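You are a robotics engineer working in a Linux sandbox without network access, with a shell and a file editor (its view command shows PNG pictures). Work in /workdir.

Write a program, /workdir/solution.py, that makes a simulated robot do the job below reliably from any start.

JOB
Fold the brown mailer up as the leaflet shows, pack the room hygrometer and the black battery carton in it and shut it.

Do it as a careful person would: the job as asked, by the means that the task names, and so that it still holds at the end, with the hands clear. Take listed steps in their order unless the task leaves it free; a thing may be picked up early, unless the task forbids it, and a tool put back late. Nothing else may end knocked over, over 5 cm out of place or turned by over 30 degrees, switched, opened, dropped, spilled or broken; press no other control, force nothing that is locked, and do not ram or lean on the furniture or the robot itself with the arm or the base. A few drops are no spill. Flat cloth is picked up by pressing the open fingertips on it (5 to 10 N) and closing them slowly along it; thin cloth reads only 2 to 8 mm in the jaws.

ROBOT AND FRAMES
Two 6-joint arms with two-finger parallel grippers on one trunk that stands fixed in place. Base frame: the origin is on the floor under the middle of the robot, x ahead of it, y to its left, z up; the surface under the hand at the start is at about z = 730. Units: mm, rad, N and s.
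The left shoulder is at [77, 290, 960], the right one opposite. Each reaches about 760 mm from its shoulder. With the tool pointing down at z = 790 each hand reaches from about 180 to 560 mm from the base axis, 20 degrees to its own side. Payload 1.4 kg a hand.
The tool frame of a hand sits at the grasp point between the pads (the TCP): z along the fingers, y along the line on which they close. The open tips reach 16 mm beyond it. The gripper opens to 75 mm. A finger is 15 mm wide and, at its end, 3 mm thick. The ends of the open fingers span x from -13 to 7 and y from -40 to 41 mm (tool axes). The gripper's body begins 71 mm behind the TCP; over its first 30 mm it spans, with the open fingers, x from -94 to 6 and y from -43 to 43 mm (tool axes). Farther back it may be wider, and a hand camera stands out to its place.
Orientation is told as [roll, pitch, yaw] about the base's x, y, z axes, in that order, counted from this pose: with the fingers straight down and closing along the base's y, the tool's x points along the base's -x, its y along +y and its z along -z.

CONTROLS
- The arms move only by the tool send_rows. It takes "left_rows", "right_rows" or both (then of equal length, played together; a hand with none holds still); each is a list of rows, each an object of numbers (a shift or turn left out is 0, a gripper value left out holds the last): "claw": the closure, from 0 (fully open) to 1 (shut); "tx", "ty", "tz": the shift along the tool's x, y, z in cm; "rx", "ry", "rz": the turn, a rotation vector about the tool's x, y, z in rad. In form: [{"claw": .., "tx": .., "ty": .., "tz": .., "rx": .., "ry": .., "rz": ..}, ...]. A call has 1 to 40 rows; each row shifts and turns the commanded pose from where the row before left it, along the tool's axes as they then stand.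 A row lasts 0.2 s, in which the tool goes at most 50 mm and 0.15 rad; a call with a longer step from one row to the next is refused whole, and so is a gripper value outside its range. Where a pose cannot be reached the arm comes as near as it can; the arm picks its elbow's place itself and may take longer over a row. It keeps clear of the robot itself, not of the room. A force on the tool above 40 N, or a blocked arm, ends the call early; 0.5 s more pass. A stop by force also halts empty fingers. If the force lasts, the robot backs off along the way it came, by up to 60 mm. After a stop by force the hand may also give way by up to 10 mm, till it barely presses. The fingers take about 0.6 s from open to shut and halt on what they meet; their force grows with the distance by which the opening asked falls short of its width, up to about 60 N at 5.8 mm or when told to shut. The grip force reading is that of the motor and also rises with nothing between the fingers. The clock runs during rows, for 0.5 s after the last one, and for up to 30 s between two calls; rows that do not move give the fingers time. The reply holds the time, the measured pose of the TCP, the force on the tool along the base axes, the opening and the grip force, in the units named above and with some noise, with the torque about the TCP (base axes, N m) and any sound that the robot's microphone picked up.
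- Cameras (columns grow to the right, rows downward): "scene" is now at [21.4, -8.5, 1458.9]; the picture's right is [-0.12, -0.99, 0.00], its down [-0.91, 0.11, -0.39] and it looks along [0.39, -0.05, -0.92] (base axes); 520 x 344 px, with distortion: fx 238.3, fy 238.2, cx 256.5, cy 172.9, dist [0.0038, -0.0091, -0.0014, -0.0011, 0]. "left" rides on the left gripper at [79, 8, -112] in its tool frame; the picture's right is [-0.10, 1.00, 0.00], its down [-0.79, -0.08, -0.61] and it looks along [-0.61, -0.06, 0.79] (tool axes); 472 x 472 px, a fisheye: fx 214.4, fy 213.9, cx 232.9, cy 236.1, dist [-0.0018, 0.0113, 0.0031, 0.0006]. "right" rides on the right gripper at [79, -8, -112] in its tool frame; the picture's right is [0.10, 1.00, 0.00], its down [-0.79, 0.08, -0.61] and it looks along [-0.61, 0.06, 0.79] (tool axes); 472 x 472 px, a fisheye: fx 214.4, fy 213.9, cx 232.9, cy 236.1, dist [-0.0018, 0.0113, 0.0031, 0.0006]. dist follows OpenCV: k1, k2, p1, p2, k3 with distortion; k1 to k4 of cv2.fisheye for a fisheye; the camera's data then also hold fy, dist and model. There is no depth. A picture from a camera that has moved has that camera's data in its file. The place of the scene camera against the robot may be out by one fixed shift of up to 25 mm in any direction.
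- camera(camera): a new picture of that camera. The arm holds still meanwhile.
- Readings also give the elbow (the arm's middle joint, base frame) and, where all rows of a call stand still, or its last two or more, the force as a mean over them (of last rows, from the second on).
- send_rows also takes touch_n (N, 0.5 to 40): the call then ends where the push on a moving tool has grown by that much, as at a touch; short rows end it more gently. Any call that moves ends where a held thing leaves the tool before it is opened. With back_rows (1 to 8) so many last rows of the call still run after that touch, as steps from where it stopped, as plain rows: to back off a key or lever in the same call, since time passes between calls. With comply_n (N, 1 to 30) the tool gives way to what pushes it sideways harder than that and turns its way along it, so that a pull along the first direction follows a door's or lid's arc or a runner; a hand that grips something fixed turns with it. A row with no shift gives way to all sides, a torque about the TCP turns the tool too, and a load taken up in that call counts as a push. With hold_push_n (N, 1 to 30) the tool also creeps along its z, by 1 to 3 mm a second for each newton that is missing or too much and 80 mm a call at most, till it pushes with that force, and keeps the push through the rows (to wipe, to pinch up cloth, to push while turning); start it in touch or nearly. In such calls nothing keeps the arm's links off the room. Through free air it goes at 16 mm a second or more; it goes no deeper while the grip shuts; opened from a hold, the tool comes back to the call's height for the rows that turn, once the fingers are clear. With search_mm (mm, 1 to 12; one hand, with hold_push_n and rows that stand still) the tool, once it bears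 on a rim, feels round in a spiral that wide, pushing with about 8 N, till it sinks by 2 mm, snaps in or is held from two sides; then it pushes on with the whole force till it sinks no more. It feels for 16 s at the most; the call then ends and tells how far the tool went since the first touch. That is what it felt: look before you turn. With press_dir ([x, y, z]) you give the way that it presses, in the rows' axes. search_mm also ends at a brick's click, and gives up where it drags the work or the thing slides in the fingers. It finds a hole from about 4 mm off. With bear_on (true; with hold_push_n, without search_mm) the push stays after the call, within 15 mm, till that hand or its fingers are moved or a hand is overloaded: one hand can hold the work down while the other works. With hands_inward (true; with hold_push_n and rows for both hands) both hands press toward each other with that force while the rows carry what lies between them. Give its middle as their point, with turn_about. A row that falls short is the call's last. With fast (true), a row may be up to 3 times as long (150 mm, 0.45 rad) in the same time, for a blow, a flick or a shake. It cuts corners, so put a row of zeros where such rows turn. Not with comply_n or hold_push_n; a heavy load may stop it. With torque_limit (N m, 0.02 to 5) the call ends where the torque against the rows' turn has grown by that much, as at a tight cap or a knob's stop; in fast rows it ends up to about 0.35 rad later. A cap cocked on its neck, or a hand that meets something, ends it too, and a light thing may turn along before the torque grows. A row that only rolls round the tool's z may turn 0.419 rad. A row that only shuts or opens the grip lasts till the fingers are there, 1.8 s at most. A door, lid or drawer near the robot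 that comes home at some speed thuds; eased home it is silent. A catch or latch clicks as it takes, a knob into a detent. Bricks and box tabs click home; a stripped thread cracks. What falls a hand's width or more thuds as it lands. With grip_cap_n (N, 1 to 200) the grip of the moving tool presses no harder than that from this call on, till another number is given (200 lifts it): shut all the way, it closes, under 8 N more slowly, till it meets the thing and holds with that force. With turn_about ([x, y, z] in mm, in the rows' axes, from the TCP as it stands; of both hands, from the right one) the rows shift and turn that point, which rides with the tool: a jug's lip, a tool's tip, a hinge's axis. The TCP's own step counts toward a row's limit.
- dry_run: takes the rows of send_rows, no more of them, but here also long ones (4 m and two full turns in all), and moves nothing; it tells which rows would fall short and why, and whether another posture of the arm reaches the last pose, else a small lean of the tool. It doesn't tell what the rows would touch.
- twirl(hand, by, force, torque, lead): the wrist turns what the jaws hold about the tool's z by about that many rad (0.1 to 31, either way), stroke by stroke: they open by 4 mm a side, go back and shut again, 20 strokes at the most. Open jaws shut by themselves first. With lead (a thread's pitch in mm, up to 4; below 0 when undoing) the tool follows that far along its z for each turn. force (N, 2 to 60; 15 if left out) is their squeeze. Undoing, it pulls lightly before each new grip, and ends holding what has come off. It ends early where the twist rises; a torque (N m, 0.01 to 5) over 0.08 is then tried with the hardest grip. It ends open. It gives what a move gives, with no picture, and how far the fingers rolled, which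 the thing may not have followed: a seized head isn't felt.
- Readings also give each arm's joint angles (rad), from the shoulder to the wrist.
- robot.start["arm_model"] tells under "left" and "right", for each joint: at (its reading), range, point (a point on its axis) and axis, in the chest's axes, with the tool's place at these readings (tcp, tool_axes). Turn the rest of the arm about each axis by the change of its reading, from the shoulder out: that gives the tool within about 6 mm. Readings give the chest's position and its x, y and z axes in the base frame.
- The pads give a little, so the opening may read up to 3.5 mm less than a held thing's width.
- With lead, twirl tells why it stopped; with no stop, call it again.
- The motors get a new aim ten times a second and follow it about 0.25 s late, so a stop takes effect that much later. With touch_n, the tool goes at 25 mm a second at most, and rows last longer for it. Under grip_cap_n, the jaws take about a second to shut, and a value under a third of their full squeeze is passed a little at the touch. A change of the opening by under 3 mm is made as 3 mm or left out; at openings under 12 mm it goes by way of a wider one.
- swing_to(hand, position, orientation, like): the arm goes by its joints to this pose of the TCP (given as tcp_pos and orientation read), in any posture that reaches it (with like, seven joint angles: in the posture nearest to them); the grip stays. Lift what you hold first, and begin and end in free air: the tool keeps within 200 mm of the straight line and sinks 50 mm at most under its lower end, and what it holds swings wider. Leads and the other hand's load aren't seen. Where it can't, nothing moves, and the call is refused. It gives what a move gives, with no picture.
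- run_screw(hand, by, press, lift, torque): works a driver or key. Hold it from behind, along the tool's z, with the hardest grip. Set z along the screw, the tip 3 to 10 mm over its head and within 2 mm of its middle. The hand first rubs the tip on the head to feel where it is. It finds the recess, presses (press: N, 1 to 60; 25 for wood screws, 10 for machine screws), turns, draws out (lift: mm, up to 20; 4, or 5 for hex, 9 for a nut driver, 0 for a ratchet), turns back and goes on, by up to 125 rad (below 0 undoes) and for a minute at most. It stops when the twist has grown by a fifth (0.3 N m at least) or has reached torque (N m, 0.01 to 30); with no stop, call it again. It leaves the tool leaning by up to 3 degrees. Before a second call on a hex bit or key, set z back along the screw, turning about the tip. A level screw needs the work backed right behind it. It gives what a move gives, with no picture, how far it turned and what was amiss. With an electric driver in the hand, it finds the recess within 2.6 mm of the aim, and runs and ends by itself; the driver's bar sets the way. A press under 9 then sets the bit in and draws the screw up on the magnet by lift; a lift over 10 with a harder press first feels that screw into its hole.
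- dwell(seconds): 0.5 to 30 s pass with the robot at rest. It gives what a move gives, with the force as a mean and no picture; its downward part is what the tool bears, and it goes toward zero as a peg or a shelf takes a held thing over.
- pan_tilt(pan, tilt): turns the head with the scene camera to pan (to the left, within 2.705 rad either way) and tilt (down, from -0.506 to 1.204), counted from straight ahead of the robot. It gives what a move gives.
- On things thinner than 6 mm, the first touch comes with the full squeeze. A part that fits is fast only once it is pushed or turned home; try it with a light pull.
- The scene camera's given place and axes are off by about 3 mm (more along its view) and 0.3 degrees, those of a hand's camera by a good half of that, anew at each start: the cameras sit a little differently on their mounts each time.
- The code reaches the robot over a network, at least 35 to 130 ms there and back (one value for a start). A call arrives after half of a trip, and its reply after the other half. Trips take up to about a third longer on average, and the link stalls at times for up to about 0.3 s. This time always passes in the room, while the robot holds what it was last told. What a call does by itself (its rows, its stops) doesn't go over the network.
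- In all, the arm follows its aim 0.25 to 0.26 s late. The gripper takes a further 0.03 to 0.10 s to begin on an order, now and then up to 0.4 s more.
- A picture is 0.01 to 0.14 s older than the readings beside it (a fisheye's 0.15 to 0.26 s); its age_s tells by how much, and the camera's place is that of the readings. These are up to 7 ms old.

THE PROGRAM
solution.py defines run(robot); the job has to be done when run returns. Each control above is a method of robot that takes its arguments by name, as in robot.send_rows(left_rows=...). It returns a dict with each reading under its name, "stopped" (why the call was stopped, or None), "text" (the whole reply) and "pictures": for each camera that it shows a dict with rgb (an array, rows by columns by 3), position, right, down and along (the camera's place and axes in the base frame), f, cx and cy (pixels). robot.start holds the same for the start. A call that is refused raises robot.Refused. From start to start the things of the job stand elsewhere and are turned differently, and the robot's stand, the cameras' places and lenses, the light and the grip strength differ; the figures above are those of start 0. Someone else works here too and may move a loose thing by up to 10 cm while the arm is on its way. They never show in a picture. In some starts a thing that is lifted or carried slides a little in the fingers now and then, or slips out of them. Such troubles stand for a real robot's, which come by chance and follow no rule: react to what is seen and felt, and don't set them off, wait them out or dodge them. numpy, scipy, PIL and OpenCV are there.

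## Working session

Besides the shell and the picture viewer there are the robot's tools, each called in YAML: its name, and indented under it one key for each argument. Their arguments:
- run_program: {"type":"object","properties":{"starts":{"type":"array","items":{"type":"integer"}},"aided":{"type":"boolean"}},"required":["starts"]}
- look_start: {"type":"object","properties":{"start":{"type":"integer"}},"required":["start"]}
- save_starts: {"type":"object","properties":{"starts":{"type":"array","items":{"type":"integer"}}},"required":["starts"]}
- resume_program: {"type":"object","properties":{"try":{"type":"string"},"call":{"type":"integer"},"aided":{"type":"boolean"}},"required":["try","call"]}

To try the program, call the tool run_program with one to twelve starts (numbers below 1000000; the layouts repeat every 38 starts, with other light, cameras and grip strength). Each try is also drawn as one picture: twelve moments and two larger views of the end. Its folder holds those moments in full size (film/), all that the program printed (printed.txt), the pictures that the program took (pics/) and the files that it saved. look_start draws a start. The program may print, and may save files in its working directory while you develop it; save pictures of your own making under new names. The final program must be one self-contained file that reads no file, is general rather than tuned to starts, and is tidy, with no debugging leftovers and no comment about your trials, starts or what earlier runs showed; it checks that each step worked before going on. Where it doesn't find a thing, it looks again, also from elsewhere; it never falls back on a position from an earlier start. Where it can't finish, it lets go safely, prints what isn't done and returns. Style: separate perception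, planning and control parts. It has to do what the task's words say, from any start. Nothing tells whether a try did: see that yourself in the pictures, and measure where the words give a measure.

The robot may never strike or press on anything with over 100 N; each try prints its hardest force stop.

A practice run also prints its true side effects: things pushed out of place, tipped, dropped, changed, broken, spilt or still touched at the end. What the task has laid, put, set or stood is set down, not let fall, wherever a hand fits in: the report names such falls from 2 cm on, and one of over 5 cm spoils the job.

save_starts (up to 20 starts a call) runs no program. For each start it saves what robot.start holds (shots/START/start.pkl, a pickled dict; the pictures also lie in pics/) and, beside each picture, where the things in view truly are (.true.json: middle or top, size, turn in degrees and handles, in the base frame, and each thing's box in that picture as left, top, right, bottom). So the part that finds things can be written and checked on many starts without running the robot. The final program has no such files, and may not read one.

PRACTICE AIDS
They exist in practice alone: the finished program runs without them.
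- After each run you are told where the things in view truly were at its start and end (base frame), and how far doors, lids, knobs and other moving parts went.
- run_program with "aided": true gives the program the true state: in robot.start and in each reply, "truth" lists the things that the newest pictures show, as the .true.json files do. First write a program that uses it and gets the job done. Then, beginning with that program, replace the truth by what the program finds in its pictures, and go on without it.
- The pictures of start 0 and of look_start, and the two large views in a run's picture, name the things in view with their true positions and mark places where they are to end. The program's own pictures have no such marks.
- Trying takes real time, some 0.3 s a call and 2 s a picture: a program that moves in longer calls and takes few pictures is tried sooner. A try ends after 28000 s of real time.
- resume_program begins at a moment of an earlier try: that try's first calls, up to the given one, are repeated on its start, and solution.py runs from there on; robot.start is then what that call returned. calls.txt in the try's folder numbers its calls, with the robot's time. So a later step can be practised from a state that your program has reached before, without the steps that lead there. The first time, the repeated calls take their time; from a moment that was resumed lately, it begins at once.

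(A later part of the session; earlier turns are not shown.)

```bash
cd /workdir; cat src/b_fit.py; cat src/dev.py
```

```text
from a_geometry import *

# ============================================================================================
# Perception: cameras, fitting the folded blank to a picture, the belief
# ============================================================================================


class Camera:
    def __init__(self, picture):
        self.position = vec(*picture["position"])
        u, _, vt = np.linalg.svd(np.c_[picture["right"], picture["down"], picture["along"]])
        self.axes = u @ vt
        self.focal, self.centre = vec(picture["f"], picture["fy"]), vec(picture["cx"], picture["cy"])
        self.dist, self.fisheye = vec(*picture["dist"]), picture["model"] == "fisheye"

    def project(self, points):
        local, k = (points - self.position) @ self.axes, self.dist
        if self.fisheye:
            r = np.hypot(local[..., 0], local[..., 1]) + 1e-9
            t = np.arctan2(r, local[..., 2])
            gain = t * np.polyval([*k[::-1], 1], t * t) / r
            return local[..., :2] * gain[..., None] * self.focal + self.centre
        x, y = (local[..., i] / np.maximum(local[..., 2], 1e-3) for i in (0, 1))
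        r2 = np.minimum(x * x + y * y, 4)
        gain = np.polyval([k[4], k[1], k[0], 1], r2)
        return np.stack([x * gain + 2 * k[2] * x * y + k[3] * (r2 + 2 * x * x),
                         y * gain + 2 * k[3] * x * y + k[2] * (r2 + 2 * y * y)], -1) * self.focal + self.centre


def sample(image, pixels):
    maps = [pixels[..., k].reshape(len(pixels), -1).astype(np.float32) for k in (0, 1)]
    return cv2.remap(image, *maps, cv2.INTER_LINEAR).reshape(pixels.shape[:-1] + image.shape[2:])


def grid(origin, row_step, column_step, rows, columns):
    return origin + np.arange(rows)[:, None, None] * row_step + np.arange(columns)[:, None] * column_step


def mount_offset(picture, tcp, axes):
    """How far a hand camera sits off its stated place (tool axes), told by the open fingertips."""
    camera, grey, cell = Camera(picture), picture["rgb"].astype(np.float32).mean(2), 0.25
    ends, faces = [], []
    for side in (-1, 1):
        patch = sample(grey, camera.project(grid(tcp + axes @ vec(18, 27 * side, 16), -cell * axes[:, 0],
                                                 cell * side * axes[:, 1], 90, 90)))
        dark, light = np.percentile(patch, 4), np.median(patch[:, :12])
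        finger = patch < (dark + light) / 2
        if light < 2 * dark or finger[:8].any() or finger[:, :8].any() or not finger[-1].any():
            return None
        top = finger.any(1).argmax()
        ends.append(18 - cell * top)
        faces.append(side * (27 + cell * finger[top + 8:top + 24].argmax(1).mean()))
    eye = axes.T @ (camera.position - tcp)
    seen = vec(np.mean(ends), np.mean(faces), 16)
    offset = vec(TIP_SEEN_X, 0, 16) - eye - (seen - eye) * TIP_SEEN_GAP / (faces[1] - faces[0])
    return offset if norm(offset) < 9 else None


TIP_SEEN_X, TIP_SEEN_GAP = 6.0, 76.0


class View:
    """A picture made ready for edge search. The camera's pose is corrected about the pivot."""

    def __init__(self, picture, pivot=None, offset=0.0):
        self.camera, self.rgb = Camera(picture), picture["rgb"]
        self.position, self.axes = self.camera.position + offset, self.camera.axes
        self.pivot = self.position if pivot is None else pivot
        rgb = self.rgb.astype(np.float32)
        grey, soft = rgb[..., :2].mean(2), cv2.GaussianBlur(rgb, (0, 0), 1)
        self.shade = np.log(grey + 2)
        warmth, level = np.log((soft[..., 0] + 4) / (soft[..., 2] + 4)), np.percentile(grey[grey > 15], 75)
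        brown = np.percentile(warmth[grey > 0.7 * level], 75)
        usable = (soft[..., 0] > 0.27 * level) & (warmth > brown - np.where(soft[..., 0] > 0.5 * level, 0.22, 0.1))
        self.usable = cv2.erode(usable.astype(np.uint8), np.ones((3, 3), np.uint8)).astype(np.float32)

    def placed(self, x):
        """The camera in the box frame. x: the box's x, y and yaw, the camera's shift and turn."""
        box, error = turn(x[2] * UP), turn(x[6:9])
        self.camera.axes = box.T @ error @ self.axes
        self.camera.position = box.T @ (self.pivot + error @ (self.position - self.pivot) + x[3:6]
                                        - vec(x[0], x[1], TABLE_Z))
        return self.camera


CUT, CREASE, DOUBLE_CREASE = range(3)


def strokes_of_blank(length=22):
    """Short pieces of the outline and the creases: panel, kind, middle, half chord, outward normal."""
    strokes = []

    def add(panel, kind, a, b, trim):
        a, b = vec(*a, 0), vec(*b, 0)
        way, size = (b - a) / norm(b - a), norm(b - a) - 2 * trim
        count = max(1, round(size / length)) if size > 11 else 0
        for k in range(count):
            strokes.append((INDEX[panel], kind, a + way * (trim + size * (k + 0.5) / count),
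                            way * size / count / 2, np.cross(way, UP)))

    hinges = [(vec(*PANELS[name][1][-1], 0), vec(*PANELS[name][1][0], 0)) for name in FOLDS]
    for name in FOLDS:
        outline = PANELS[name][1]
        if name[1:] == "t":
            add(name, DOUBLE_CREASE, *(vec(*outline[k]) * vec(1.02, 1) for k in (-1, 0)), 4)
        elif name[1:] != "i":
            add(name, CREASE, outline[-1], outline[0], 4)
        for a, b in zip(outline, outline[1:]):
            middle = (vec(*a, 0) + vec(*b, 0)) / 2
            if not any(norm(middle - p) + norm(middle - q) < norm(p - q) + 1e-6 for p, q in hinges):
                add(name, CUT, a, b, 1.5)
    return [np.array(column) for column in zip(*strokes)]


STROKE_PANEL, STROKE_KIND, STROKE_MIDDLE, STROKE_HALF, STROKE_OUT = strokes_of_blank()
MASK_ORIGIN = vec(260, 170)
PANEL_MASKS = np.array([cv2.fillPoly(np.zeros((520, 520), np.uint8),
                                     [np.int32(np.round((outline + MASK_ORIGIN) * 16))], 1, shift=4)
                        for _, outline in PANELS.values()], bool)
PIXEL_STEP, UNSEEN, GOOD_FIT = 0.5, 0.25, 0.33


def panel_hits(turns, shifts, eye, points):
    """For each panel and point: how far past the point the ray from the eye meets it, or nan."""
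    eyes, distance = np.einsum("kji,kj->ki", turns, eye - shifts), norm(points - eye, axis=1)
    rays = np.einsum("kji,nj->kni", turns, (points - eye) / distance[:, None])
    run = -eyes[:, 2:] / np.where(np.abs(rays[..., 2]) < 1e-6, 1e-6, rays[..., 2])
    cell = np.clip(np.round(eyes[:, None, :2] + run[..., None] * rays[..., :2] + MASK_ORIGIN), 0, 519).astype(int)
    met = PANEL_MASKS[np.arange(len(turns))[:, None], cell[..., 1], cell[..., 0]] & (run > 0)
    return np.where(met, run - distance, np.nan)


def dot(a, b):
    return (a * b).sum(-1)


def unit(a):
    return a / (norm(a, axis=-1, keepdims=True) + 1e-9)


class Evidence:
    """The strokes that a camera should see and, for each offset across a stroke in the picture,
    how much the picture looks like that stroke there (0 to 1, UNSEEN where it is covered)."""

    def __init__(self, view, x, folds, reach):
        camera = view.placed(x)
        turns, shifts = panel_frames(folds)

        def folded(flat):
            return np.einsum("nij,nj->ni", turns[STROKE_PANEL], flat)

        half, normal = folded(STROKE_HALF), turns[STROKE_PANEL, :, 2]
        ray = unit(folded(STROKE_MIDDLE) + shifts[STROKE_PANEL] - camera.position)
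        across = unit(np.cross(ray, half))
        across *= np.sign(dot(across, folded(STROKE_OUT)) + 1e-9)[:, None]
        facing, cut = -dot(ray, normal), STROKE_KIND == CUT
        bent = np.array([folds.get(name, 0.0) for name in NAMES])[STROKE_PANEL] > 25
        flat = STROKE_MIDDLE + np.sign(np.where(cut, dot(across, normal), facing))[:, None] * UP * CARD / 2
        middle = folded(flat) + shifts[STROKE_PANEL]

        probes = np.r_[middle - 0.8 * half, middle + 0.8 * half, middle + 4 * across]
        hits = panel_hits(turns, shifts, camera.position, probes).reshape(len(turns), 3, -1)
        hits[STROKE_PANEL, :, np.arange(len(middle))] = np.nan
        hidden = (hits[:, :2] < -np.where(cut, 2.5, 5)).any((0, 1))
        on_table = cut & np.isnan(hits[:, 2]).all(0)

        pixels = camera.project(middle[:, None] + half[:, None] * np.linspace(-0.9, 0.9, 7)[:, None])
        chord = pixels[:, -1] - pixels[:, 0]
        normals = unit(chord[:, ::-1] * vec(-1, 1))
        scale = dot(camera.project(middle + across) - pixels[:, 3], normals)
        normals *= np.sign(scale)[:, None]
        inside = ((pixels > 2) & (pixels < vec(*view.shade.shape[::-1]) - 3)).all((1, 2))
        plain = cut | (np.abs(facing) > 0.25) & ~(bent & ((facing < 0) | (STROKE_KIND == DOUBLE_CREASE)))
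        k = np.flatnonzero(~hidden & inside & plain & (norm(chord, axis=1) > 3))

        pad = 16
        offsets = np.arange(-reach / PIXEL_STEP - pad, reach / PIXEL_STEP + pad + 0.1) * PIXEL_STEP
        likeness, clear = np.zeros((0, len(offsets))), np.zeros((0, len(offsets)), bool)
        if len(k):
            at = pixels[k, None] + normals[k, None, None] * offsets[:, None, None]
            width = np.abs(scale * facing)[k] * np.where(STROKE_KIND[k] == DOUBLE_CREASE, 8, 3.5)
            likeness = self.rate(sample(view.shade, at).mean(2), width, on_table[k], (~cut & ~bent)[k])
            clear = ~maximum_filter1d(sample(view.usable, at).min(2) < 0.5, 9, axis=1)
        keep = clear[:, pad:-pad].mean(1) > 0.3
        self.likeness = np.where(clear, likeness, UNSEEN)[keep, pad:-pad]
        k = k[keep]
        self.strokes, self.flat, self.normals = k, flat[k], normals[k]
        self.weights = np.sqrt(np.minimum(norm(chord[k], axis=1) / 14, 1))

    @staticmethod
    def rate(profiles, width, on_table, flat_crease):
        """Card on the table is a step to lighter, a flat crease a dark band, the rest any edge."""
        def neighbours(blur, apart):
            smooth, n = gaussian_filter1d(profiles, blur / PIXEL_STEP, axis=1), int(apart / PIXEL_STEP)
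            return np.roll(smooth, n, 1), smooth, np.roll(smooth, -n, 1)

        before, _, after = neighbours(0.6, 1.5)
        step = after - before
        before, here, after = neighbours(0.6, 2)
        line = np.minimum(before, after) - here
        band = np.zeros_like(profiles)
        for size, apart in enumerate((2, 3, 5, 8)):
            before, here, after = neighbours(0.35 * apart, apart)
            rows = np.digitize(width, (2.4, 3.9, 6.3)) == size
            band[rows] = ((before + after) / 2 - here - 0.3 * np.abs(before - after))[rows]
        return np.select([on_table[:, None], flat_crease[:, None]],
                         [np.tanh(np.maximum(step, -0.3 * step) / 0.16), np.tanh(np.maximum(band, 0) / 0.05)],
                         0.8 * np.tanh(np.maximum(np.abs(step), 1.5 * line) / 0.12))

    def pixels(self, view, x, folds):
        turns, shifts = panel_frames(folds)
        panel = STROKE_PANEL[self.strokes]
        return view.placed(x).project(np.einsum("nij,nj->ni", turns[panel], self.flat) + shifts[panel])

    def at(self, offsets, likeness=None):
        likeness = self.likeness if likeness is None else likeness
        last = likeness.shape[1] - 1
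        columns = np.clip(np.round(offsets / PIXEL_STEP + last / 2), 0, last).astype(int)
        return likeness[np.arange(len(likeness)), columns]


def folds_of(x):
    return dict(zip(FOLDS, x[9:]))


class Fit:
    """The most likely box pose (3), camera error (6) and fold angles for a picture and a prior."""

    def __init__(self, view, mean, covariance):
        root, rng = np.linalg.cholesky(covariance), np.random.default_rng(0)
        z = np.zeros(len(mean))
        self.x, self.covariance, self.quality, self.cost = mean, covariance, 0.0, 0.0
        self.panels, self.found, self.weights = np.zeros(0, int), np.zeros(0), np.zeros(0)
        evidence = Evidence(view, mean, folds_of(mean), 8)
        if len(evidence.strokes) < 6:
            return
        doubt = np.percentile(norm(self.slopes(view, evidence, mean, root), axis=1), 90)
        for reach in [r for r in (32, 16) if 3.5 * doubt > r * 0.6] + [8, 4]:
            x = mean + root @ z
            evidence = Evidence(view, x, folds_of(x), reach)
            if len(evidence.strokes) < 6:
                return
            slopes = self.slopes(view, evidence, x, root)
            step, information = self.refine(evidence, slopes, z, self.search(evidence, slopes, z, reach, rng))
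            z = z + step
        found = evidence.at(slopes @ step)
        seen = found != UNSEEN
        self.panels, self.found, self.weights = STROKE_PANEL[evidence.strokes[seen]], found[seen], evidence.weights[seen]
        self.x, self.covariance = mean + root @ z, root @ np.linalg.inv(information) @ root.T
        self.quality, self.cost = self.support(*NAMES), z @ z / 2

    def support(self, *names):
        """How well the picture shows these panels' edges where the fit has them."""
        rows = np.isin(self.panels, [INDEX[name] for name in names])
        return float(self.found[rows] @ self.weights[rows] / (self.weights[rows].sum() + 1))

    def score(self):
        return 3 * (self.found - 0.4) @ self.weights - self.cost

    @staticmethod
    def slopes(view, evidence, x, root):
        """Pixels across each stroke for a standard deviation of each of the prior's components."""
        here = evidence.pixels(view, x, folds_of(x))
        moved = [evidence.pixels(view, x + 0.02 * e, folds_of(x + 0.02 * e)) for e in root.T]
        return dot(np.array(moved) - here, evidence.normals).T / 0.02

    @staticmethod
    def search(evidence, slopes, z, reach, rng):
        """Cross-entropy search on ever less blurred evidence."""
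        size, step = len(z), np.zeros(len(z))
        spread = np.linalg.inv(np.eye(size) + slopes.T @ slopes * 48 / len(slopes) / reach**2)
        for _ in range(16):
            blur = max(0.35 * np.sqrt(np.median(dot(slopes @ spread, slopes))), 0.3) / PIXEL_STEP
            likeness = gaussian_filter1d(maximum_filter1d(evidence.likeness, 2 * int(blur) + 1, axis=1), 0.7 * blur, axis=1)
            likeness[:, [0, -1]] = UNSEEN / 2
            tries = step + rng.standard_normal((1200, size)) @ np.linalg.cholesky(spread + 1e-9 * np.eye(size)).T
            scores = 3 * evidence.at(tries @ slopes.T, likeness) @ evidence.weights - dot(z + tries, z + tries) / 2
            best = tries[np.argsort(-scores)[:100]]
            spread = 0.3 * spread + 0.7 * (best - step).T @ (best - step) / len(best)
            step = best.mean(0)
        return step

    @staticmethod
    def refine(evidence, slopes, z, step):
        """Weighted least squares toward the nearest peak of each stroke's evidence."""
        likeness = np.where(evidence.likeness == UNSEEN, 0, evidence.likeness)
        offsets = (np.arange(likeness.shape[1]) - likeness.shape[1] // 2) * PIXEL_STEP
        for width in (1.5, 1.2, 1, 1):
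            pull = likeness**3 * np.exp(-0.5 * ((offsets - (slopes @ step)[:, None]) / width) ** 2) + 1e-9
            weights = evidence.weights * np.minimum(4 * pull.max(1), 1)
< truncated lines 291-334 >
...(self, hand, p, axes, near):
        q = near
        for _ in range(3):
            error = self.arm_error(hand, q)
            q = solve_joints(hand, p - error[:3], turn(-error[3:]) @ axes)
            if q is None:
                break
        return q

    @property
    def origin(self):
        return vec(self.mean[0], self.mean[1], TABLE_Z)

    @property
    def axes(self):
        return turn(self.mean[2] * UP)

    @property
    def place(self):
        return vec(self.mean[0], self.mean[1], wrapped(deg(self.mean[2]) + 90) - 90)

    @property
    def folds(self):
        return dict(zip(FOLDS, self.mean[self.FOLD]))

    def forget(self, index, value, doubt):
        self.covariance[index, :] = self.covariance[:, index] = 0
        self.mean[index], self.covariance[index, index] = value, np.square(doubt)

    def expect(self, doubt, **folds):
        for name, angle in folds.items():
            self.forget(self.FOLD[FOLDS.index(name)], angle, doubt)

    def move_to(self, place, shift, spin):
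        """The box has been moved to this place, give or take so many mm and degrees."""
        self.mean[self.BOX] = place[0], place[1], rad(place[2])
        self.disturb(shift, spin)

    def disturb(self, shift, spin):
        """The box may have moved by about so many mm and degrees."""
        self.covariance[self.BOX, self.BOX] += np.square([shift, shift, rad(spin)])

    def prior(self, name, q, noise):
        """The fit's parameters as a linear map of the state, and their covariance."""
        rows = np.zeros((9 + len(FOLDS), len(self.mean)))
        rows[np.arange(3), self.BOX] = rows[9 + np.arange(len(FOLDS)), self.FOLD] = 1
        rows[3:9, self.ERROR[name]] = np.eye(6) if name == "scene" else self.error_basis(name, q)
        own = np.square([0.2, 0.2, 0.001, *[1.2 * noise] * 3, *[rad(0.5) * noise] * 3, *[0.3] * len(FOLDS)])
        return rows, rows @ self.covariance @ rows.T + np.diag(own)

    def update(self, name, view, q, noise, guesses, places):
        """Takes in the best fit to a view over these guesses, and returns it if it is good enough."""
        rows, covariance = self.prior(name, q, noise)
        fits = []
        for place in places:
            for guess in guesses:
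                mean = self.mean.copy()
                mean[self.BOX] = place[0], place[1], rad(place[2])
                mean[[self.FOLD[FOLDS.index(fold)] for fold in guess]] = list(guess.values())
                fits.append((Fit(view, rows @ mean, covariance), mean))
        fit, mean = max(fits, key=lambda pair: pair[0].score())
        if fit.quality < GOOD_FIT:
            return None
        gain = self.covariance @ rows.T @ np.linalg.inv(covariance)
        self.mean = mean + gain @ (fit.x - rows @ mean)
        self.covariance = self.covariance + gain @ (fit.covariance - covariance) @ gain.T
        if name in SIDE:
            self.residue[name] = (fit.x - rows @ self.mean)[3:9]
        return fit
"""development hooks: logging against the truth, marks, offline check"""
import os,sys,glob,pickle,traceback,time
from g_job import *
import g_job,f_steps,e_control,b_fit
sys.path.insert(0,'/workdir/dev');import coll
OFF=bool(os.environ.get('OFF'))
K=Key
np.set_printoptions(precision=1,suppress=True,linewidth=200)
SHORT={'front wall':'F','back wall':'B','lid':'L','tuck flap':'T'}
for a,b in (('left','l'),('right','r')):
    SHORT.update({a+' front ear':b+'fe',a+' back ear':b+'be',a+' outer wall':b+'o',a+' wall top':b+'t',a+' inner wall':b+'i',a+' lid wing':b+'w'})
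KNOWN='time_s,left_tcp_pos,left_orientation,left_force,left_mean force,left_wrist_torque,left_finger_gap,left_finger_force,left_joint angles,left_elbow,chest position,chest axes'.split(',')+['head pan, tilt']
def f3(v): return ','.join(str(int(round(x))) for x in v)
def say(*a): print(*a) if OFF else print(*a,file=open('log.txt','a'))
def site():
    fr=[f for f in traceback.extract_stack() if os.path.basename(f.filename) in('f_steps.py','g_job.py','solution.py','x.py')]
    return f'{fr[-1].name[:11]}:{fr[-1].lineno}' if fr else ''
def draw(view,x,scale=2):
    folds=folds_of(x);ev=Evidence(view,x,folds,2);cam=view.placed(x);R,t=panel_frames(folds)
    im=cv2.resize(view.rgb[...,::-1],None,fx=scale,fy=scale,interpolation=cv2.INTER_CUBIC)
    for i,f,rr in zip(ev.strokes,ev.flat,ev.likeness):
        uv=(cam.project(np.array([f-STROKE_HALF[i]*.4,f+STROKE_HALF[i]*.4])@R[STROKE_PANEL[i]].T+t[STROKE_PANEL[i]])+.5)*scale-.5;v=rr[3:6].max()
        cv2.line(im,*(tuple(np.round(a*16).astype(int)) for a in uv),(255,0,0) if v==UNSEEN else (0,200,0) if v>.4 else (0,0,255),1,cv2.LINE_AA,4)
    return im
def hand_points(gap):
    P=[];L=[]
    for z in (-71,-86,-101,-130,-160):
        for a in np.arange(16)*np.pi/8:
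            c,n=np.cos(a),np.sin(a);m=max(abs(c),abs(n))**(.6 if z>-110 else 0);P.append((-44+(50 if z>-110 else 38)*c/m,(43 if z>-110 else 38)*n/m,z));L.append('body')
    for x in np.linspace(-85,0,5):
        for y in (-25,0,25): P.append((x,y,-71));L.append('body')
    for t in np.linspace(0,1,7): P.append((-10+t*95,0,-150+t*30));L.append('cam')
    for d in np.array(np.meshgrid(*[(-13,13)]*3)).reshape(3,-1).T: P.append(vec(88,0,-120)+d);L.append('cam')
    for z in (16,0,-20,-32,-45,-58):
        for x in np.linspace(6,max(-5+(z-16)*1.0,-85),5):
            for sg in(-1,1):
                for th in (0,min(3+.23*(16-z),44-gap/2) ): P.append((x,sg*(gap/2+th),z));L.append('fin')
    return np.array(P,float),np.array(L)
OUT={n:np.array(PANELS[n][1],np.float32) for n in NAMES}
def clearance(p,R,gap,folds,fingers):
    P,L=hand_points(gap)
    if not fingers: P,L=P[L!='fin'],L[L!='fin']
    W=p+P@R.T;T,S=panel_frames(folds);best=(W[:,2].min(),L[W[:,2].argmin()],'table')
    for k,n in enumerate(NAMES):
        loc=(W-S[k])@T[k]
        for i in np.flatnonzero(np.abs(loc[:,2])<12):
            d=np.hypot(max(0,-cv2.pointPolygonTest(OUT[n],(float(loc[i,0]),float(loc[i,1])),True)),loc[i,2])-1.4
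            if d<best[0]: best=(d,L[i],n)
    return best
def arm_clearance(rig,hand,q,folds):
    P=chain(hand,q)[2];shift=rig.belief.true_pose(hand,q)[0]-chain(hand,q)[0];C=np.r_[np.linspace(P[2],P[3],8),np.linspace(P[3],P[4],3)]+shift
    W=(C-rig.belief.origin)@rig.belief.axes;T,S=panel_frames(folds);best=(99,'','')
    for k,n in enumerate(NAMES):
        loc=(W-S[k])@T[k]
        for i in np.flatnonzero(np.abs(loc[:,2])<70):
            best=min(best,(np.hypot(max(0,-cv2.pointPolygonTest(OUT[n],(float(loc[i,0]),float(loc[i,1])),True)),loc[i,2])-40,'arm',n))
    return best
class Proxy:
    """counts calls and keeps the truth"""
    def __init__(s,robot,rig): s.robot,s.rig,s.start,s.Refused=robot,rig,robot.start,getattr(robot,'Refused',Exception)
    def __getattr__(s,name):
        def call(**kw):
            s.rig.n+=1;r=getattr(s.robot,name)(**kw);s.rig.truth(r);return r
        return call
FITS=[]
_init=Fit.__init__
def _spy(self,view,*a): _init(self,view,*a);FITS.append((self,view))
Fit.__init__=_spy
class Sure:
    def support(s,*n): return 1
class Dev(Rig):
    def __init__(s,robot):
        s.n=0;s.ang={};s.things={};s.shown={};s.tb=None;s.at='';s.hands=[];s.clear=vec(99,99,99);s.truth(robot.start);Rig.__init__(s,Proxy(robot,s))
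    def truth(s,r):
        got=r.get('truth') or []
        for t in got:
            s.things[t['name']]=t
            if t['name']=='brown mailer': s.tb=t
            elif 'now' in t and t['name'].startswith('brown'): s.ang[SHORT[t['name'][13:]]]=t['now']
        names={SHORT.get(t['name'][13:]):t for t in got if 'now' in t}
        for e,w in (('fe','F'),('be','B')):
            for k in ('l'+e,'r'+e):
                if w not in names and k in names and abs(names[k]['now']-90)<12 and 'axis' in names[k]: s.ang[w]=round(deg(np.arctan2(abs(names[k]['axis'][2]),np.hypot(*names[k]['axis'][:2]))),1)
    def state(s):
        if not s.tb: return ''
        b=s.belief.axes.T@(np.array(s.tb['centre'])-s.belief.origin);new={k:round(v) for k,v in s.ang.items()}
        o=f" box{f3(b)},y{wrapped(s.tb['yaw']-deg(s.belief.mean[2])):.0f}"+(f",t{s.tb['tilt']} " if s.tb['tilt'] else ' ')+' '.join(f'{k}={v}' for k,v in sorted(new.items()) if abs(v-s.shown.get(k,0))>1)
        s.shown.update({k:v for k,v in new.items() if abs(v-s.shown.get(k,0))>1})
        for name,t in s.things.items():
            if not name.startswith(('brown','goal')) and 'centre' in t:
                c=np.array([*t['centre'],t.get('yaw',0)],float);old=s.shown.setdefault(name,c)
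                if norm(c[:3]-old[:3])>4 or abs(wrapped(c[3]-old[3]))>4:
                    s.shown[name]=c;o+=f" [{name[-6:]} {f3(s.belief.axes.T@(c[:3]-s.belief.origin))},y{wrapped(c[3]-s.belief.place[2]):.0f}"+(f",t{t['tilt']}]" if t.get('tilt') else ']')
        return o
    def play(s,keys,**kw):
        s.clear=vec(999,999,999);s.pan=(99,'','');lead=Arm.lead;swing=any(k[-1].swing for k in keys.values())
        def spy(arm,*a):
            o=lead(arm,*a);qc={h:A.loaded+A.drift*joint_play(chain(h,A.wanted)[2]) for h,A in s.arms.items()}
            s.clear=np.minimum(s.clear,[trunk_gap(arm.hand,*chain(arm.hand,qc[arm.hand])[:2])[0],coll.darm(qc['left'],qc['right']),100*joint_margin(qc[arm.hand])])
            if OFF and os.environ.get('PC'): s.pan=min(s.pan,clearance(*s.in_box(arm.hand,a[0],np.zeros(3)),arm.gap,s.belief.folds,swing),arm_clearance(s,arm.hand,a[0],s.belief.folds))
            return o
        Arm.lead=spy
        try: Rig.play(s,keys,**kw)
        finally: Arm.lead=lead
    def send(s,rows,options):
        if OFF:
            s.n+=1;s.clicks+=1
            for h,A in s.arms.items(): A.q=A.wanted;s.reply[h+'_finger_gap']=max(A.gap,3)
            if min(s.clear*vec(1,1,2))<float(os.environ.get('CL',5)): say(site(),'clear',f3(s.clear),*(f3(s.where(h)[0]) for h in rows))
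            if s.pan[0]<float(os.environ.get('PC',6)): say(site(),'PANEL',round(s.pan[0]),*s.pan[1:],*(f3(s.where(h)[0]) for h in rows))
            return
        s.hands=list(rows);s.at=site();return Rig.send(s,rows,options)
    def read(s,r):
        Rig.read(s,r);o=f'{s.n} {s.at}'
        with open('joints.pkl','ab') as f:
            for h in s.hands: A=s.arms[h];pickle.dump((s.n,s.at,h,A.wanted,A.loaded,A.drift,A.q,A.force,r[h+'_force'],solve_joints(h,*A.command)),f)
        note=[l[:400 if "reach" in l else 60] for l in r['text'].split('\n') if not (l.split(':')[0].replace('right','left') in KNOWN or 'joints allow' in l or 'stops so far' in l)]
        for h in s.hands:
            (p,R),(p1,R1)=s.where(h),s.aim(h);a=deg(rotvec_of(R@R1.T))
            o+=f" {h[0]} {f3(p)} e{f3(p-p1)}"+(f" r{f3(a)}" if norm(a)>3 else '')+f" F{f3(s.belief.axes.T@r[h+'_force'])} g{r[h+'_finger_gap']:.0f}"+(f"/{r[h+'_finger_force']:.0f}" if r[h+'_finger_force']>2 else '')
        say(o+s.state(),f'CLEAR {f3(s.clear)}' if min(s.clear)<3 else '',note or '')
    def picture(s,name):
        if OFF: return s.robot.start['pictures'][name]
        picture=Rig.picture(s,name)
        pickle.dump(dict(name=name,pic=picture,at=site(),reply={k:v for k,v in s.reply.items() if k!='pictures'},belief=s.belief,arms=s.arms,ang=s.ang,tb=s.tb,things=s.things),open(f'pic{s.n:03d}{name[0]}.pkl','wb'));return picture
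    def look(s,name,guesses=({},),picture=None,places=None):
        if OFF:
            if places: s.belief.mean[:3]=*s.tb['centre'][:2],rad(s.tb['yaw'])
            return Sure()
        sd=np.sqrt(np.diag(s.belief.covariance))[s.belief.FOLD];FITS.clear();t=time.process_time();ok=Rig.look(s,name,guesses,picture,places);f=s.belief.folds
        fit,view=max(FITS,key=lambda p:p[0].score())
        say(f"{s.n} LOOK {name[0]} q{fit.quality:.2f}{'' if ok else ' BAD'} c{fit.cost:.0f} n{len(fit.found)}"+(f" s{f3([p[0].score() for p in FITS[:5]])}" if len(FITS)>1 else '')+(f" tip {f3(s.where(name)[0])}" if name in SIDE else f' at {f3(s.belief.place)}')+s.state(),*(f'{k}~{f[k]:.0f}({s.ang.get(k,0):.0f})'+(f'/{fit.support(k):.1f}' if d>4.5 or k[1:]=='w' else '') for k,d in zip(FOLDS,sd) if d>3.9 or abs(f[k]-s.ang.get(k,f[k]))>4+3*(k[-1]=='e')))
        cv2.imwrite(f'fit{s.n:03d}{name[0]}.jpg',draw(view,fit.x))
        return ok
def mark(job,tag):
    rig=job.rig
    if OFF: return say('==',tag,f3(rig.belief.place)) if os.environ.get('V') else None
    robot,reply=rig.robot,rig.reply;rig.robot=None;rig.reply={k:v for k,v in reply.items() if k!='pictures'}
    pickle.dump(job,open(f'state{rig.n}.pkl','wb'));rig.robot,rig.reply=robot,reply;say('== mark',rig.n,tag,f3(rig.belief.place),f"t{reply['time_s']:.0f}")
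JOB=[]
def done_until(job,name): job.done=[t for _,t,_ in Job.STAGES[:[f.__name__ for f,_,_ in Job.STAGES].index(name)]]
def report(text):
    e=sys.exc_info()[1];say('!!',text[:200],[f'{f.name}:{f.lineno}' for f in traceback.extract_tb(e.__traceback__)[1:] if 'dev.py' not in f.filename][:4] if e else '')
Job.report=staticmethod(report)
def load(robot,run,n,start=None):
    job=pickle.load(open(glob.glob(f'/workdir/runs/{run:03d}_start{"*" if start is None else start}/state{n}.pkl')[0],'rb'));job.rig.robot=Proxy(robot,job.rig);JOB[:]=[job]
    if not hasattr(job.rig,'first_seen'): job.rig.first_seen=placed(BLANK,job.rig.first_place),[]
    return job
def new(robot):
    job=Job(Dev(robot));JOB[:]=[job];return job
def marked(f,name):
    def g(*a,**k):
        mark(JOB[0],name);return f(*a,**k)
    g.__name__=name;return g
Job.STAGES=[(marked(f,f.__name__),t,u) for f,t,u in Job.STAGES]
for name in 'pinch_front press_front wedge_tuck clamp_ears crease_tuck close_lid fold_wing put_in'.split(): setattr(g_job,name,marked(getattr(g_job,name),'  '+name))
for name in 'roll_wall seat_wall'.split(): setattr(f_steps,name,marked(getattr(f_steps,name),'  '+name))
PACKED=set()
_spot=f_steps.spot_item
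def spot(rig,name,item,near=None,picture=None):
    t=rig.things.get(item.name)
    if OFF: return vec(*t['centre'][:2],t['yaw']) if item.name not in PACKED else vec(*(rig.belief.origin+rig.belief.axes@vec(0,-7,0))[:2],rig.belief.place[2]+90)
    p=_spot(rig,name,item,near,picture)
    say(f"{rig.n} SPOT {name[0]} {item.name[-6:]}",*(['none'] if p is None else [f3(p),f"off {f3(p[:2]-t['centre'][:2])},y{wrapped(p[2]-t['yaw'],180):.0f}" if t else '']));return p
f_steps.spot_item=g_job.spot_item=spot
_best=Needs.best_place
def best(self,table,belief):
    cost,place=_best(self,table,belief)
    if not OFF or os.environ.get('V') or cost>25: say(f'   {site()} place {f3(place)} cost {self.table_cost(table,place):.0f}+{self.reach_cost(belief,place):.0f} here {f3(belief.place)} {self.table_cost(table,belief.place):.0f}+{self.reach_cost(belief,belief.place):.0f} edge {table.edge:.0f}')
    return cost,place
Needs.best_place=best
def guard(f):
    def run(robot):
        try: f(robot);say('END',JOB[0].rig.n,' '.join(f'{k}={v:.0f}' for k,v in JOB[0].rig.ang.items()))
        except Exception as e: say('EXC',repr(e)[:200],[f'{f.name}:{f.lineno}' for f in traceback.extract_tb(e.__traceback__)[1:] if 'dev.py' not in f.filename])
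    return run
```

```bash
cd /workdir; cat src/a_geometry.py; ls dev; ls runs | tail -20
```

```text
"""Folds the brown mailer, packs the hygrometer and the battery carton in it and shuts it.

Lengths are in mm and fold angles in degrees. The box frame lies on the table under the middle of
the mailer's bottom: u to the right, v toward the lid, z up.
"""
import re
from contextlib import suppress

import cv2
import numpy as np
from scipy.ndimage import gaussian_filter1d, maximum_filter1d
from scipy.optimize import least_squares
from scipy.spatial.transform import Rotation

# ============================================================================================
# Geometry: rotations, the arms, the mailer
# ============================================================================================

rad, deg, norm = np.radians, np.degrees, np.linalg.norm


def vec(*values):
    return np.array(values, float)


def turn(rotvec):
    return cv2.Rodrigues(np.array(rotvec, float))[0]


def rotvec_of(matrix):
    return Rotation.from_matrix(matrix).as_rotvec()


def about(axis, angle):
    """The rotation by an angle in degrees."""
    return turn(np.array(axis, float) * rad(angle))


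def wrapped(angle, period=360):
    return (angle + period / 2) % period - period / 2


X, Y, UP = np.eye(3)
TABLE_Z = 730.0
SIDE = {"left": 1.0, "right": -1.0}
OTHER = {"left": "right", "right": "left"}
TOOL_DOWN = np.diag([-1.0, 1.0, -1.0])
TOOL_IN_WRIST = np.array([[0, 0, 1.0], [0, 1, 0], [-1, 0, 0]])
WRIST = vec(44, 0, 166.3)
JOINT_LOW = vec(-2.583, -1.536, 0.42, -1.536, 0.035, -2.059)
JOINT_HIGH = vec(3.019, 2.059, 3.054, 1.536, 3.107, 2.059)
UPPER_ARM, FOREARM, FOREARM_KINK = 264.0, np.hypot(244.9, 60), np.arctan2(60, 244.9)


def shoulder(hand):
    return vec(60, 300 * SIDE[hand], 960)


def chain(hand, q):
    """TCP, tool axes, and a point and the axis of each joint."""
    s = SIDE[hand]
    r1 = turn(-s * q[0] * UP)
    r2 = r1 @ turn(q[1] * Y)
    r3 = r2 @ turn((q[2] - np.pi / 2) * Y)
    r4 = r3 @ turn(q[3] * Y)
    r5 = r4 @ turn(s * (q[4] - np.pi / 2) * UP)
    r6 = r5 @ turn(-s * q[5] * X)
    links = [shoulder(hand), 20 * r1[:, 0], UPPER_ARM * r2[:, 2], r3 @ [244.9, 0, 60], 74 * r4[:, 0], np.zeros(3)]
    points = np.cumsum(links, axis=0)
    axes = np.array([-s * UP, r1[:, 1], r1[:, 1], r1[:, 1], s * r4[:, 2], -s * r5[:, 0]])
    return points[-1] + r6 @ TOOL_IN_WRIST @ WRIST, r6 @ TOOL_IN_WRIST, points, axes


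def solve_joints(hand, p, axes):
    """The joint angles for a TCP pose, None if it is too far or too near."""
    s = SIDE[hand]
    wrist = p - axes @ WRIST - shoulder(hand)
    bearing = np.arctan2(wrist[1], wrist[0])
    r1 = turn(bearing * UP)
    along, wrist = r1.T @ axes[:, 2], r1.T @ wrist
    pitch = (np.arctan2(-along[2], along[0]) + np.pi / 2) % (2 * np.pi) - np.pi / 2
    yaw = np.arcsin(np.clip(along[1], -1, 1))
    out, rise = wrist[0] - 20 - 74 * np.cos(pitch), wrist[2] + 74 * np.sin(pitch)
    span = np.hypot(out, rise)
    at_shoulder = (UPPER_ARM**2 + span**2 - FOREARM**2) / (2 * UPPER_ARM * span)
    at_elbow = (UPPER_ARM**2 + FOREARM**2 - span**2) / (2 * UPPER_ARM * FOREARM)
    if max(abs(at_shoulder), abs(at_elbow)) > 1:
        return None
    q2 = np.pi / 2 - np.arctan2(rise, out) - np.arccos(at_shoulder)
    q3 = np.pi - np.arccos(at_elbow) + FOREARM_KINK
    roll = (r1 @ turn(pitch * Y) @ turn(yaw * UP)).T @ axes @ TOOL_IN_WRIST.T
    return vec(-s * bearing, q2, q3, pitch - q2 - q3 + np.pi / 2, np.pi / 2 + s * yaw,
               -s * np.arctan2(roll[2, 1], roll[1, 1]))


def joint_margin(q, limits=(JOINT_LOW, JOINT_HIGH)):
    """How far the joints are from their limits, in rad; 200 mm of reach left in the elbow count as 1."""
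    if q is None:
        return -1.0
    bends = vec(JOINT_LOW[2], q[2]) - FOREARM_KINK
    stretched, span = np.sqrt(UPPER_ARM**2 + FOREARM**2 + 2 * UPPER_ARM * FOREARM * np.cos(bends))
    return min((q - limits[0]).min(), (limits[1] - q).min(), (stretched - span) / 200)


def read_pose(reply, hand):
    axes = Rotation.from_euler("xyz", reply[hand + "_orientation"]).as_matrix() @ TOOL_DOWN
    return vec(*reply[hand + "_tcp_pos"]), axes


def tool(yaw=0.0, lean_u=0.0, lean_v=0.0):
    """Tool axes in the box frame. At yaw 0 the camera is in front and the jaws close along u;
    the leans are the degrees by which the fingers point toward +u and +v."""
    return turn(rad(vec(lean_v, -lean_u, 0))) @ about(UP, yaw) @ np.array([[0, -1, 0], [-1, 0, 0], [0, 0, -1.0]])


CARD = 2.8
HALF_LENGTH, HALF_WIDTH, WALL, LID = 108.3, 66.5, 63.0, 129.6
EAR_U, WING_U = 104.9, 97.1


def die_line():
    """name -> (parent, outline on the flat blank). An outline runs anticlockwise and its panel
    hangs on the line from its last point to its first. F, B: front and back wall; L: lid; T: tuck
    flap; after l or r: fe, be: ears; o, t, i: outer wall, wall top, inner wall; w: lid wing."""
    panels = {
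        "base": (None, [(-108.3, -66.5), (108.3, -66.5), (108.3, 66.5), (-108.3, 66.5)]),
        "F": ("base", [(-104.9, -66.5), (-104.9, -129.6), (-11, -129.6), (0, -119), (11, -129.6),
                       (104.9, -129.6), (104.9, -66.5)]),
        "B": ("base", [(104.9, 66.5), (104.9, 129.4), (-104.9, 129.4), (-104.9, 66.5)]),
        "L": ("B", [(97.1, 129.4), (97.1, 259), (-97.1, 259), (-97.1, 129.4)]),
        "T": ("L", [(93, 259), (93, 294), (87, 309), (72, 315), (-72, 315), (-87, 309), (-93, 294), (-93, 259)]),
    }
    ear = [(104.9, 70), (165, 70), (168, 72), (168, 111), (143, 125), (104.9, 127.5)]
    right = {
        "be": ("B", ear),
        "fe": ("F", [(u, -v) for u, v in ear[::-1]]),
        "o": ("base", [(108.3, -67.8), (171.3, -67.8), (171.3, 67.8), (108.3, 67.8)]),
        "t": ("o", [(171.3, -64), (178.1, -64), (178.1, 64), (171.3, 64)]),
        "i": ("t", [(178.1, -64), (240, -62), (240, 62), (178.1, 64)]),
        "w": ("L", [(97.1, 131.5), (112, 136), (126, 146), (138, 160), (147, 177), (152, 195), (152, 233),
                    (97.1, 252)]),
    }
    for side, sign in (("r", 1), ("l", -1)):
        for name, (parent, outline) in right.items():
            mirrored = [(sign * u, v) for u, v in outline][::sign]
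            panels[side + name] = (parent if parent in panels else side + parent, mirrored)
    return panels


PANELS = die_line()
NAMES = list(PANELS)
INDEX = {name: i for i, name in enumerate(NAMES)}
FOLDS = NAMES[1:]


def panel_frames(folds):
    """Rotation and shift of each panel from the flat blank's middle plane into the box frame."""
    turns, shifts = [np.eye(3)], [UP * CARD / 2]
    for name in FOLDS:
        parent, outline = PANELS[name]
        a, b, k = vec(*outline[-1], 0), vec(*outline[0], 0), INDEX[parent]
        fold = about((b - a) / norm(b - a), folds.get(name, 0.0))
        turns.append(turns[k] @ fold)
        shifts.append(shifts[k] + turns[k] @ (a - fold @ a))
    return np.array(turns), np.array(shifts)


def on_panel(name, folds, u, v, off=0.0):
    """Where a point of the flat blank lies once folded; off is toward the inside of the box."""
    turns, shifts = panel_frames(folds)
    return turns[INDEX[name]] @ vec(u, v, off) + shifts[INDEX[name]]

__pycache__
build.py
cam.py
coll.npy
coll.py
coll2.npy
ed.py
ends.py
err28.pkl
err29.pkl
feas.py
fitc.py
fitk.py
full.py
h0.py
h1.py
h2.py
h3.py
kin.py
kin0.py
last.sh
lg.py
mont.py
off.py
off.sh
pinch.py
probe.pkl
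probe2.pkl
reach.py
st3.py
steps.py
t1.py
t10.py
t11.py
t12.py
t13.py
t14.py
t1g.py
t2.py
t20.py
t21.py
t22.py
t23.py
t24.py
t25.py
t26.py
t3.py
t30.py
t4.py
t40.py
t41.py
t42.py
t43.py
t44.py
t45.py
t5.py
t50.py
t6.py
t7.py
t8.py
t9.py
top.py
vis.py
x1.py
x2.py
114_start0
114_start1
114_start15
114_start21
114_start29
114_start31
115_start0
115_start21
115_start29
115_start31
116_start40
116_start41
116_start42
116_start44
116_start45
116_start46
116_start47
116_start48
116_start49
116_start59
```

```bash
cd /workdir; for s in 40 41 42 44 45 46 48 49; do echo "--- $s"; awk '/== mark [0-9]+ +close_lid/{c++} c==1' runs/116_start$s/log.txt | head -9 | cut -c1-210; done; sed -n 288,335p src/b_fit.py
```

```text
--- 40
== mark 376   close_lid 390,-61,-90 t728
377 close_lid:630 r 2,-56,57 e2,-6,-4 F-1,-1,4 g41 box-1,10,1,y-2 B=91 L=76 T=106 [ometer -40,1,13,y88] [carton 47,-7,11,y87]  
378 close_lid:633 r 5,-22,86 e5,0,-5 F2,-1,1 g65 box-1,12,1,y-2 T=100  
379 close_lid:635 r 3,-27,64 e3,-1,-4 F-1,2,3 g65 box-1,12,1,y-2 L=89 T=90  
380 close_lid:636 r 6,-31,59 e6,-4,-9 F0,-1,11 g65 box-1,12,1,y-2 L=91  
381 close_lid:638 r 0,-21,150 e0,1,0 F0,0,-2 g73 box-1,12,1,y-2   
382 LOOK r q0.72 c3 n35 s30,29,30,17 tip -3,-33,151 box-4,1,1,y-0  B~87(91) L~70(91)/0.0 T~91(89)/0.6 ri~92(99) lt~86(81)
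!! Trouble in shutting the lid: the lid does not stay shut ['shut:168']
383 close_lid:638 r -3,-33,151 e0,1,1 F-1,0,-2 g73 box-4,1,1,y-0   
--- 41
== mark 376   close_lid 384,65,-91 t728
377 close_lid:630 r 2,-53,58 e2,-3,-3 F-1,-2,5 g41 box2,3,1,y-2 B=91 L=75 ri=98  
378 close_lid:633 r 4,-19,85 e4,3,-6 F2,-1,1 g65 box2,4,1,y-2 L=77 T=100  
379 close_lid:635 r 3,-25,63 e3,1,-5 F0,1,9 g65 box3,5,1,y-2 L=91 T=89  
380 close_lid:636 r 4,-27,60 e4,-1,-8 F-1,0,16 g65 box3,5,1,y-2   
381 close_lid:638 r 4,-22,147 e4,0,-3 F0,0,-2 g73 box3,5,1,y-2   
382 LOOK r q0.78 c0 n31 s34,31,27,17 tip 4,-23,146 box2,3,1,y-1  L~87(91)/0.0 T~87(89)/0.5 ri~94(98)
383 shut:169 l -412,-131,239 e-1,1,-1 F-1,2,2 g72 r 547,-94,239 e-1,-1,-1 F-2,-3,-1 g73 box2,3,1,y-1   
!! The mailer is folded, packed and shut. 
--- 42
== mark 373   close_lid 374,18,-88 t686
374 close_lid:630 r 2,-56,54 e2,-6,-7 F0,-2,4 g41 box-1,5,1,y-2 L=78 T=114 [carton 45,-7,11,y85]  
375 close_lid:633 r 5,-23,84 e5,0,-7 F2,-1,1 g65 box-1,6,1,y-2 T=100  
376 close_lid:635 r 4,-29,61 e4,-2,-7 F0,1,7 g65 box-1,6,1,y-2 L=91 T=89  
377 close_lid:636 r 6,-30,59 e6,-4,-9 F1,0,14 g65 box-1,6,1,y-2   
378 close_lid:638 r 3,-24,148 e3,-1,-2 F0,-1,-2 g75 box-1,6,1,y-2   
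379 LOOK r q0.81 c0 n29 s34,33,25,15 tip 4,-29,148 box1,1,1,y-1  L~88(91)/0.0 T~89(88)/0.7
380 shut:169 l -461,-107,237 e0,-3,-3 F-1,3,2 g73 r 496,-114,239 e-3,-1,-1 F-2,-2,-2 g75 box1,1,1,y-1  [spacer -578,149,13,y-1]  
!! The mailer is folded, packed and shut. 
--- 44
== mark 331   close_lid 401,24,-93 t639
332 close_lid:630 r 0,-54,60 e0,-5,-1 F-1,-1,4 g41 box4,9,1,y-1 L=75 T=110  
333 close_lid:633 r 7,-23,84 e7,0,-7 F3,-2,2 g65 box4,9,1,y-1 L=77 T=99  
334 close_lid:635 r 7,-30,61 e7,-3,-7 F1,1,5 g65 box4,9,1,y-1 L=91 T=89  
335 close_lid:636 r 8,-32,58 e8,-6,-10 F0,1,14 g65 box4,9,1,y-1   
336 close_lid:638 r 4,-23,148 e4,0,-2 F0,-2,-1 g73 box3,10,1,y-1   
337 LOOK r q0.78 c0 n40 s44,33,22,16 tip 3,-28,149 box3,5,1,y-0  L~90(91)/0.0 T~90(88)/0.7
338 shut:169 l -451,-166,238 e-4,-1,-2 F1,-1,0 g75 r 511,-102,240 e0,0,0 F-2,-3,0 g73 box3,5,1,y-0   
!! The mailer is folded, packed and shut. 
--- 45
== mark 369   close_lid 371,63,-90 t709
370 close_lid:630 r 0,-52,59 e0,-3,-1 F0,0,4 g41 box3,2,1,y-2 L=74 T=119  
371 close_lid:633 r 5,-20,85 e5,3,-6 F3,-1,1 g65 box3,2,1,y-2 L=77 T=100  
372 close_lid:635 r 4,-25,63 e4,1,-5 F2,0,7 g65 box3,2,1,y-2 L=91 T=89  
373 close_lid:636 r 6,-26,61 e6,0,-7 F1,1,14 g66 box3,2,1,y-2   
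374 close_lid:638 r 4,-22,148 e4,1,-2 F1,0,-1 g75 box3,2,1,y-2   
375 LOOK r q0.81 c0 n32 s38,26,36,20 tip 2,-22,148 box2,1,1,y-1  B~87(91) L~86(91)/0.0 T~90(89)/0.7 ri~94(99)
376 shut:169 l -414,-110,240 e1,1,0 F-1,3,2 g74 r 542,-92,240 e-2,-3,0 F-2,-3,-2 g75 box2,1,1,y-1  [spacer -590,93,13,y1]  
!! The mailer is folded, packed and shut. 
--- 46
== mark 351   close_lid 368,58,-90 t675
352 close_lid:630 r 3,-51,59 e3,-1,-2 F0,-2,6 g41 box3,2,1,y-1 B=91 L=75 T=120 [carton 52,-10,11,y86]  
353 close_lid:633 r 6,-20,84 e6,3,-7 F2,-1,2 g65 box3,3,1,y-1 L=78 T=100  
354 close_lid:635 r 5,-25,62 e5,1,-6 F0,1,8 g65 box3,3,1,y-1 L=91 T=89  
355 close_lid:636 r 5,-27,60 e5,-1,-8 F0,-1,17 g65 box3,3,1,y-1   
356 close_lid:638 r 3,-21,147 e3,2,-3 F0,1,-2 g75 box3,3,1,y-1   
357 LOOK r q0.84 c2 n28 s35,37,25,14 tip -8,-24,146 box-9,1,1,y0  B~87(91) L~82(91)/0.0 T~87(89)/0.9
358 shut:169 l -433,-114,239 e-2,-2,-1 F1,-3,-2 g75 r 528,-88,239 e-1,0,-1 F-2,-2,-1 g75 box-9,1,1,y0  [spacer -557,137,13,y1]  
!! The mailer is folded, packed and shut. 
--- 48
== mark 363   close_lid 376,42,-89 t719
364 close_lid:630 r 1,-54,57 e1,-4,-3 F0,-1,5 g41 box2,3,1,y-1 L=75 [ometer -41,-5,13,y-94] [carton 49,-9,11,y87]  
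365 close_lid:633 r 4,-20,84 e4,2,-7 F2,-1,3 g64 box2,5,1,y-1 L=77 T=100  
366 close_lid:635 r 2,-26,62 e2,1,-6 F0,1,5 g64 box2,5,1,y-1 L=91 T=89  
367 close_lid:636 r 3,-27,60 e3,0,-8 F1,-1,16 g64 box2,5,1,y-1   
368 close_lid:638 r 1,-21,147 e1,1,-3 F0,-1,-2 g75 box1,5,1,y-1   
369 LOOK r q0.69 c3 n37 s25,24,29,17 tip 2,-25,147 box3,1,1,y1  L~71(91)/0.0 T~92(88)/0.6 ri~93(99)
!! Trouble in shutting the lid: the lid does not stay shut ['shut:168']
370 close_lid:638 r 2,-25,147 e1,1,-3 F0,-1,-2 g75 box3,1,1,y1   
--- 49
== mark 369   close_lid 371,57,-90 t697
370 close_lid:630 r 2,-53,59 e2,-4,-2 F0,-1,6 g41 box1,3,1,y-2 L=75 T=120 ri=98  
371 close_lid:633 r 3,-20,86 e3,3,-5 F2,-1,1 g65 box1,5,1,y-2 T=100  
372 close_lid:635 r 3,-26,63 e3,1,-5 F1,1,6 g65 box1,5,1,y-2 L=91 T=89  
373 close_lid:636 r 4,-28,60 e4,-2,-8 F2,0,13 g65 box1,5,1,y-2   
374 close_lid:638 r 2,-22,147 e2,1,-3 F-1,0,-3 g73 box1,5,1,y-2   
375 LOOK r q0.80 c2 n38 s32,44,38,14 tip -7,-26,145 box-8,2,1,y-0  L~81(91)/0.0 T~86(89)/0.8 ri~93(98)
376 shut:169 l -427,-116,240 e1,2,0 F2,-2,-3 g72 r 533,-88,240 e1,-1,0 F-2,-3,-1 g73 box-8,2,1,y-0   
!! The mailer is folded, packed and shut. 
        for width in (1.5, 1.2, 1, 1):
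            pull = likeness**3 * np.exp(-0.5 * ((offsets - (slopes @ step)[:, None]) / width) ** 2) + 1e-9
            weights = evidence.weights * np.minimum(4 * pull.max(1), 1)
            information = np.eye(len(z)) + slopes.T @ (slopes * weights[:, None])
            step = np.linalg.solve(information, slopes.T @ (weights * (pull @ offsets) / pull.sum(1)) - z)
        return step, information


class Belief:
    """A Kalman filter over the box's pose, its folds and the errors of the arms and the scene camera.
    An arm's error is six joint offsets, a shift in base axes and a shift in tool axes."""

    BOX, FOLD = np.arange(3), np.arange(3, 3 + len(FOLDS))
    ERROR = {"left": FOLD[-1] + 1 + np.arange(12), "right": FOLD[-1] + 13 + np.arange(12),
             "scene": FOLD[-1] + 25 + np.arange(6)}

    def __init__(self):
        arm = [*rad([1.2, 1.5, 1.5, 3.5, 2.5, 2.5]), 14, 14, 14, 1.5, 1.5, 1.5]
        self.covariance = np.diag(np.square([1, 1, 0.01, *[0.2] * len(FOLDS), *arm, *arm, 12, 12, 12, *rad([0.3] * 3)]))
        self.mean = np.zeros(len(self.covariance))
        self.residue = {hand: np.zeros(6) for hand in SIDE}
        self.mount = dict.fromkeys(SIDE)
        for hand, side in SIDE.items():
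            tip_error = np.zeros((3, len(self.mean)))
            q = solve_joints(hand, vec(340, 200 * side, 880), TOOL_DOWN)
            tip_error[:, self.ERROR[hand]] = self.error_basis(hand, q)[:3]
            shared = self.covariance @ tip_error.T
            self.covariance -= shared @ np.linalg.solve(tip_error @ shared + 40 * np.eye(3), shared.T)

    @staticmethod
    def error_basis(hand, q):
        p, axes, points, joints = chain(hand, q)
        return np.block([[np.cross(joints, p - points).T, np.eye(3), axes], [joints.T, np.zeros((3, 6))]])

    def arm_error(self, hand, q):
        return self.error_basis(hand, q) @ self.mean[self.ERROR[hand]] + self.residue[hand]

    def true_pose(self, hand, q):
        (p, axes), error = chain(hand, q)[:2], self.arm_error(hand, q)
        return p + error[:3], turn(error[3:]) @ axes

    def limits(self, hand):
        """The joints' ranges as the motors read them: a joint that is read wrongly meets its stop early."""
        offsets = 1.4 * self.mean[self.ERROR[hand]][:6]
        return JOINT_LOW - np.minimum(offsets, 0), JOINT_HIGH - np.maximum(offsets, 0)

    def joints_for(self, hand, p, axes, near):
        q = near
```

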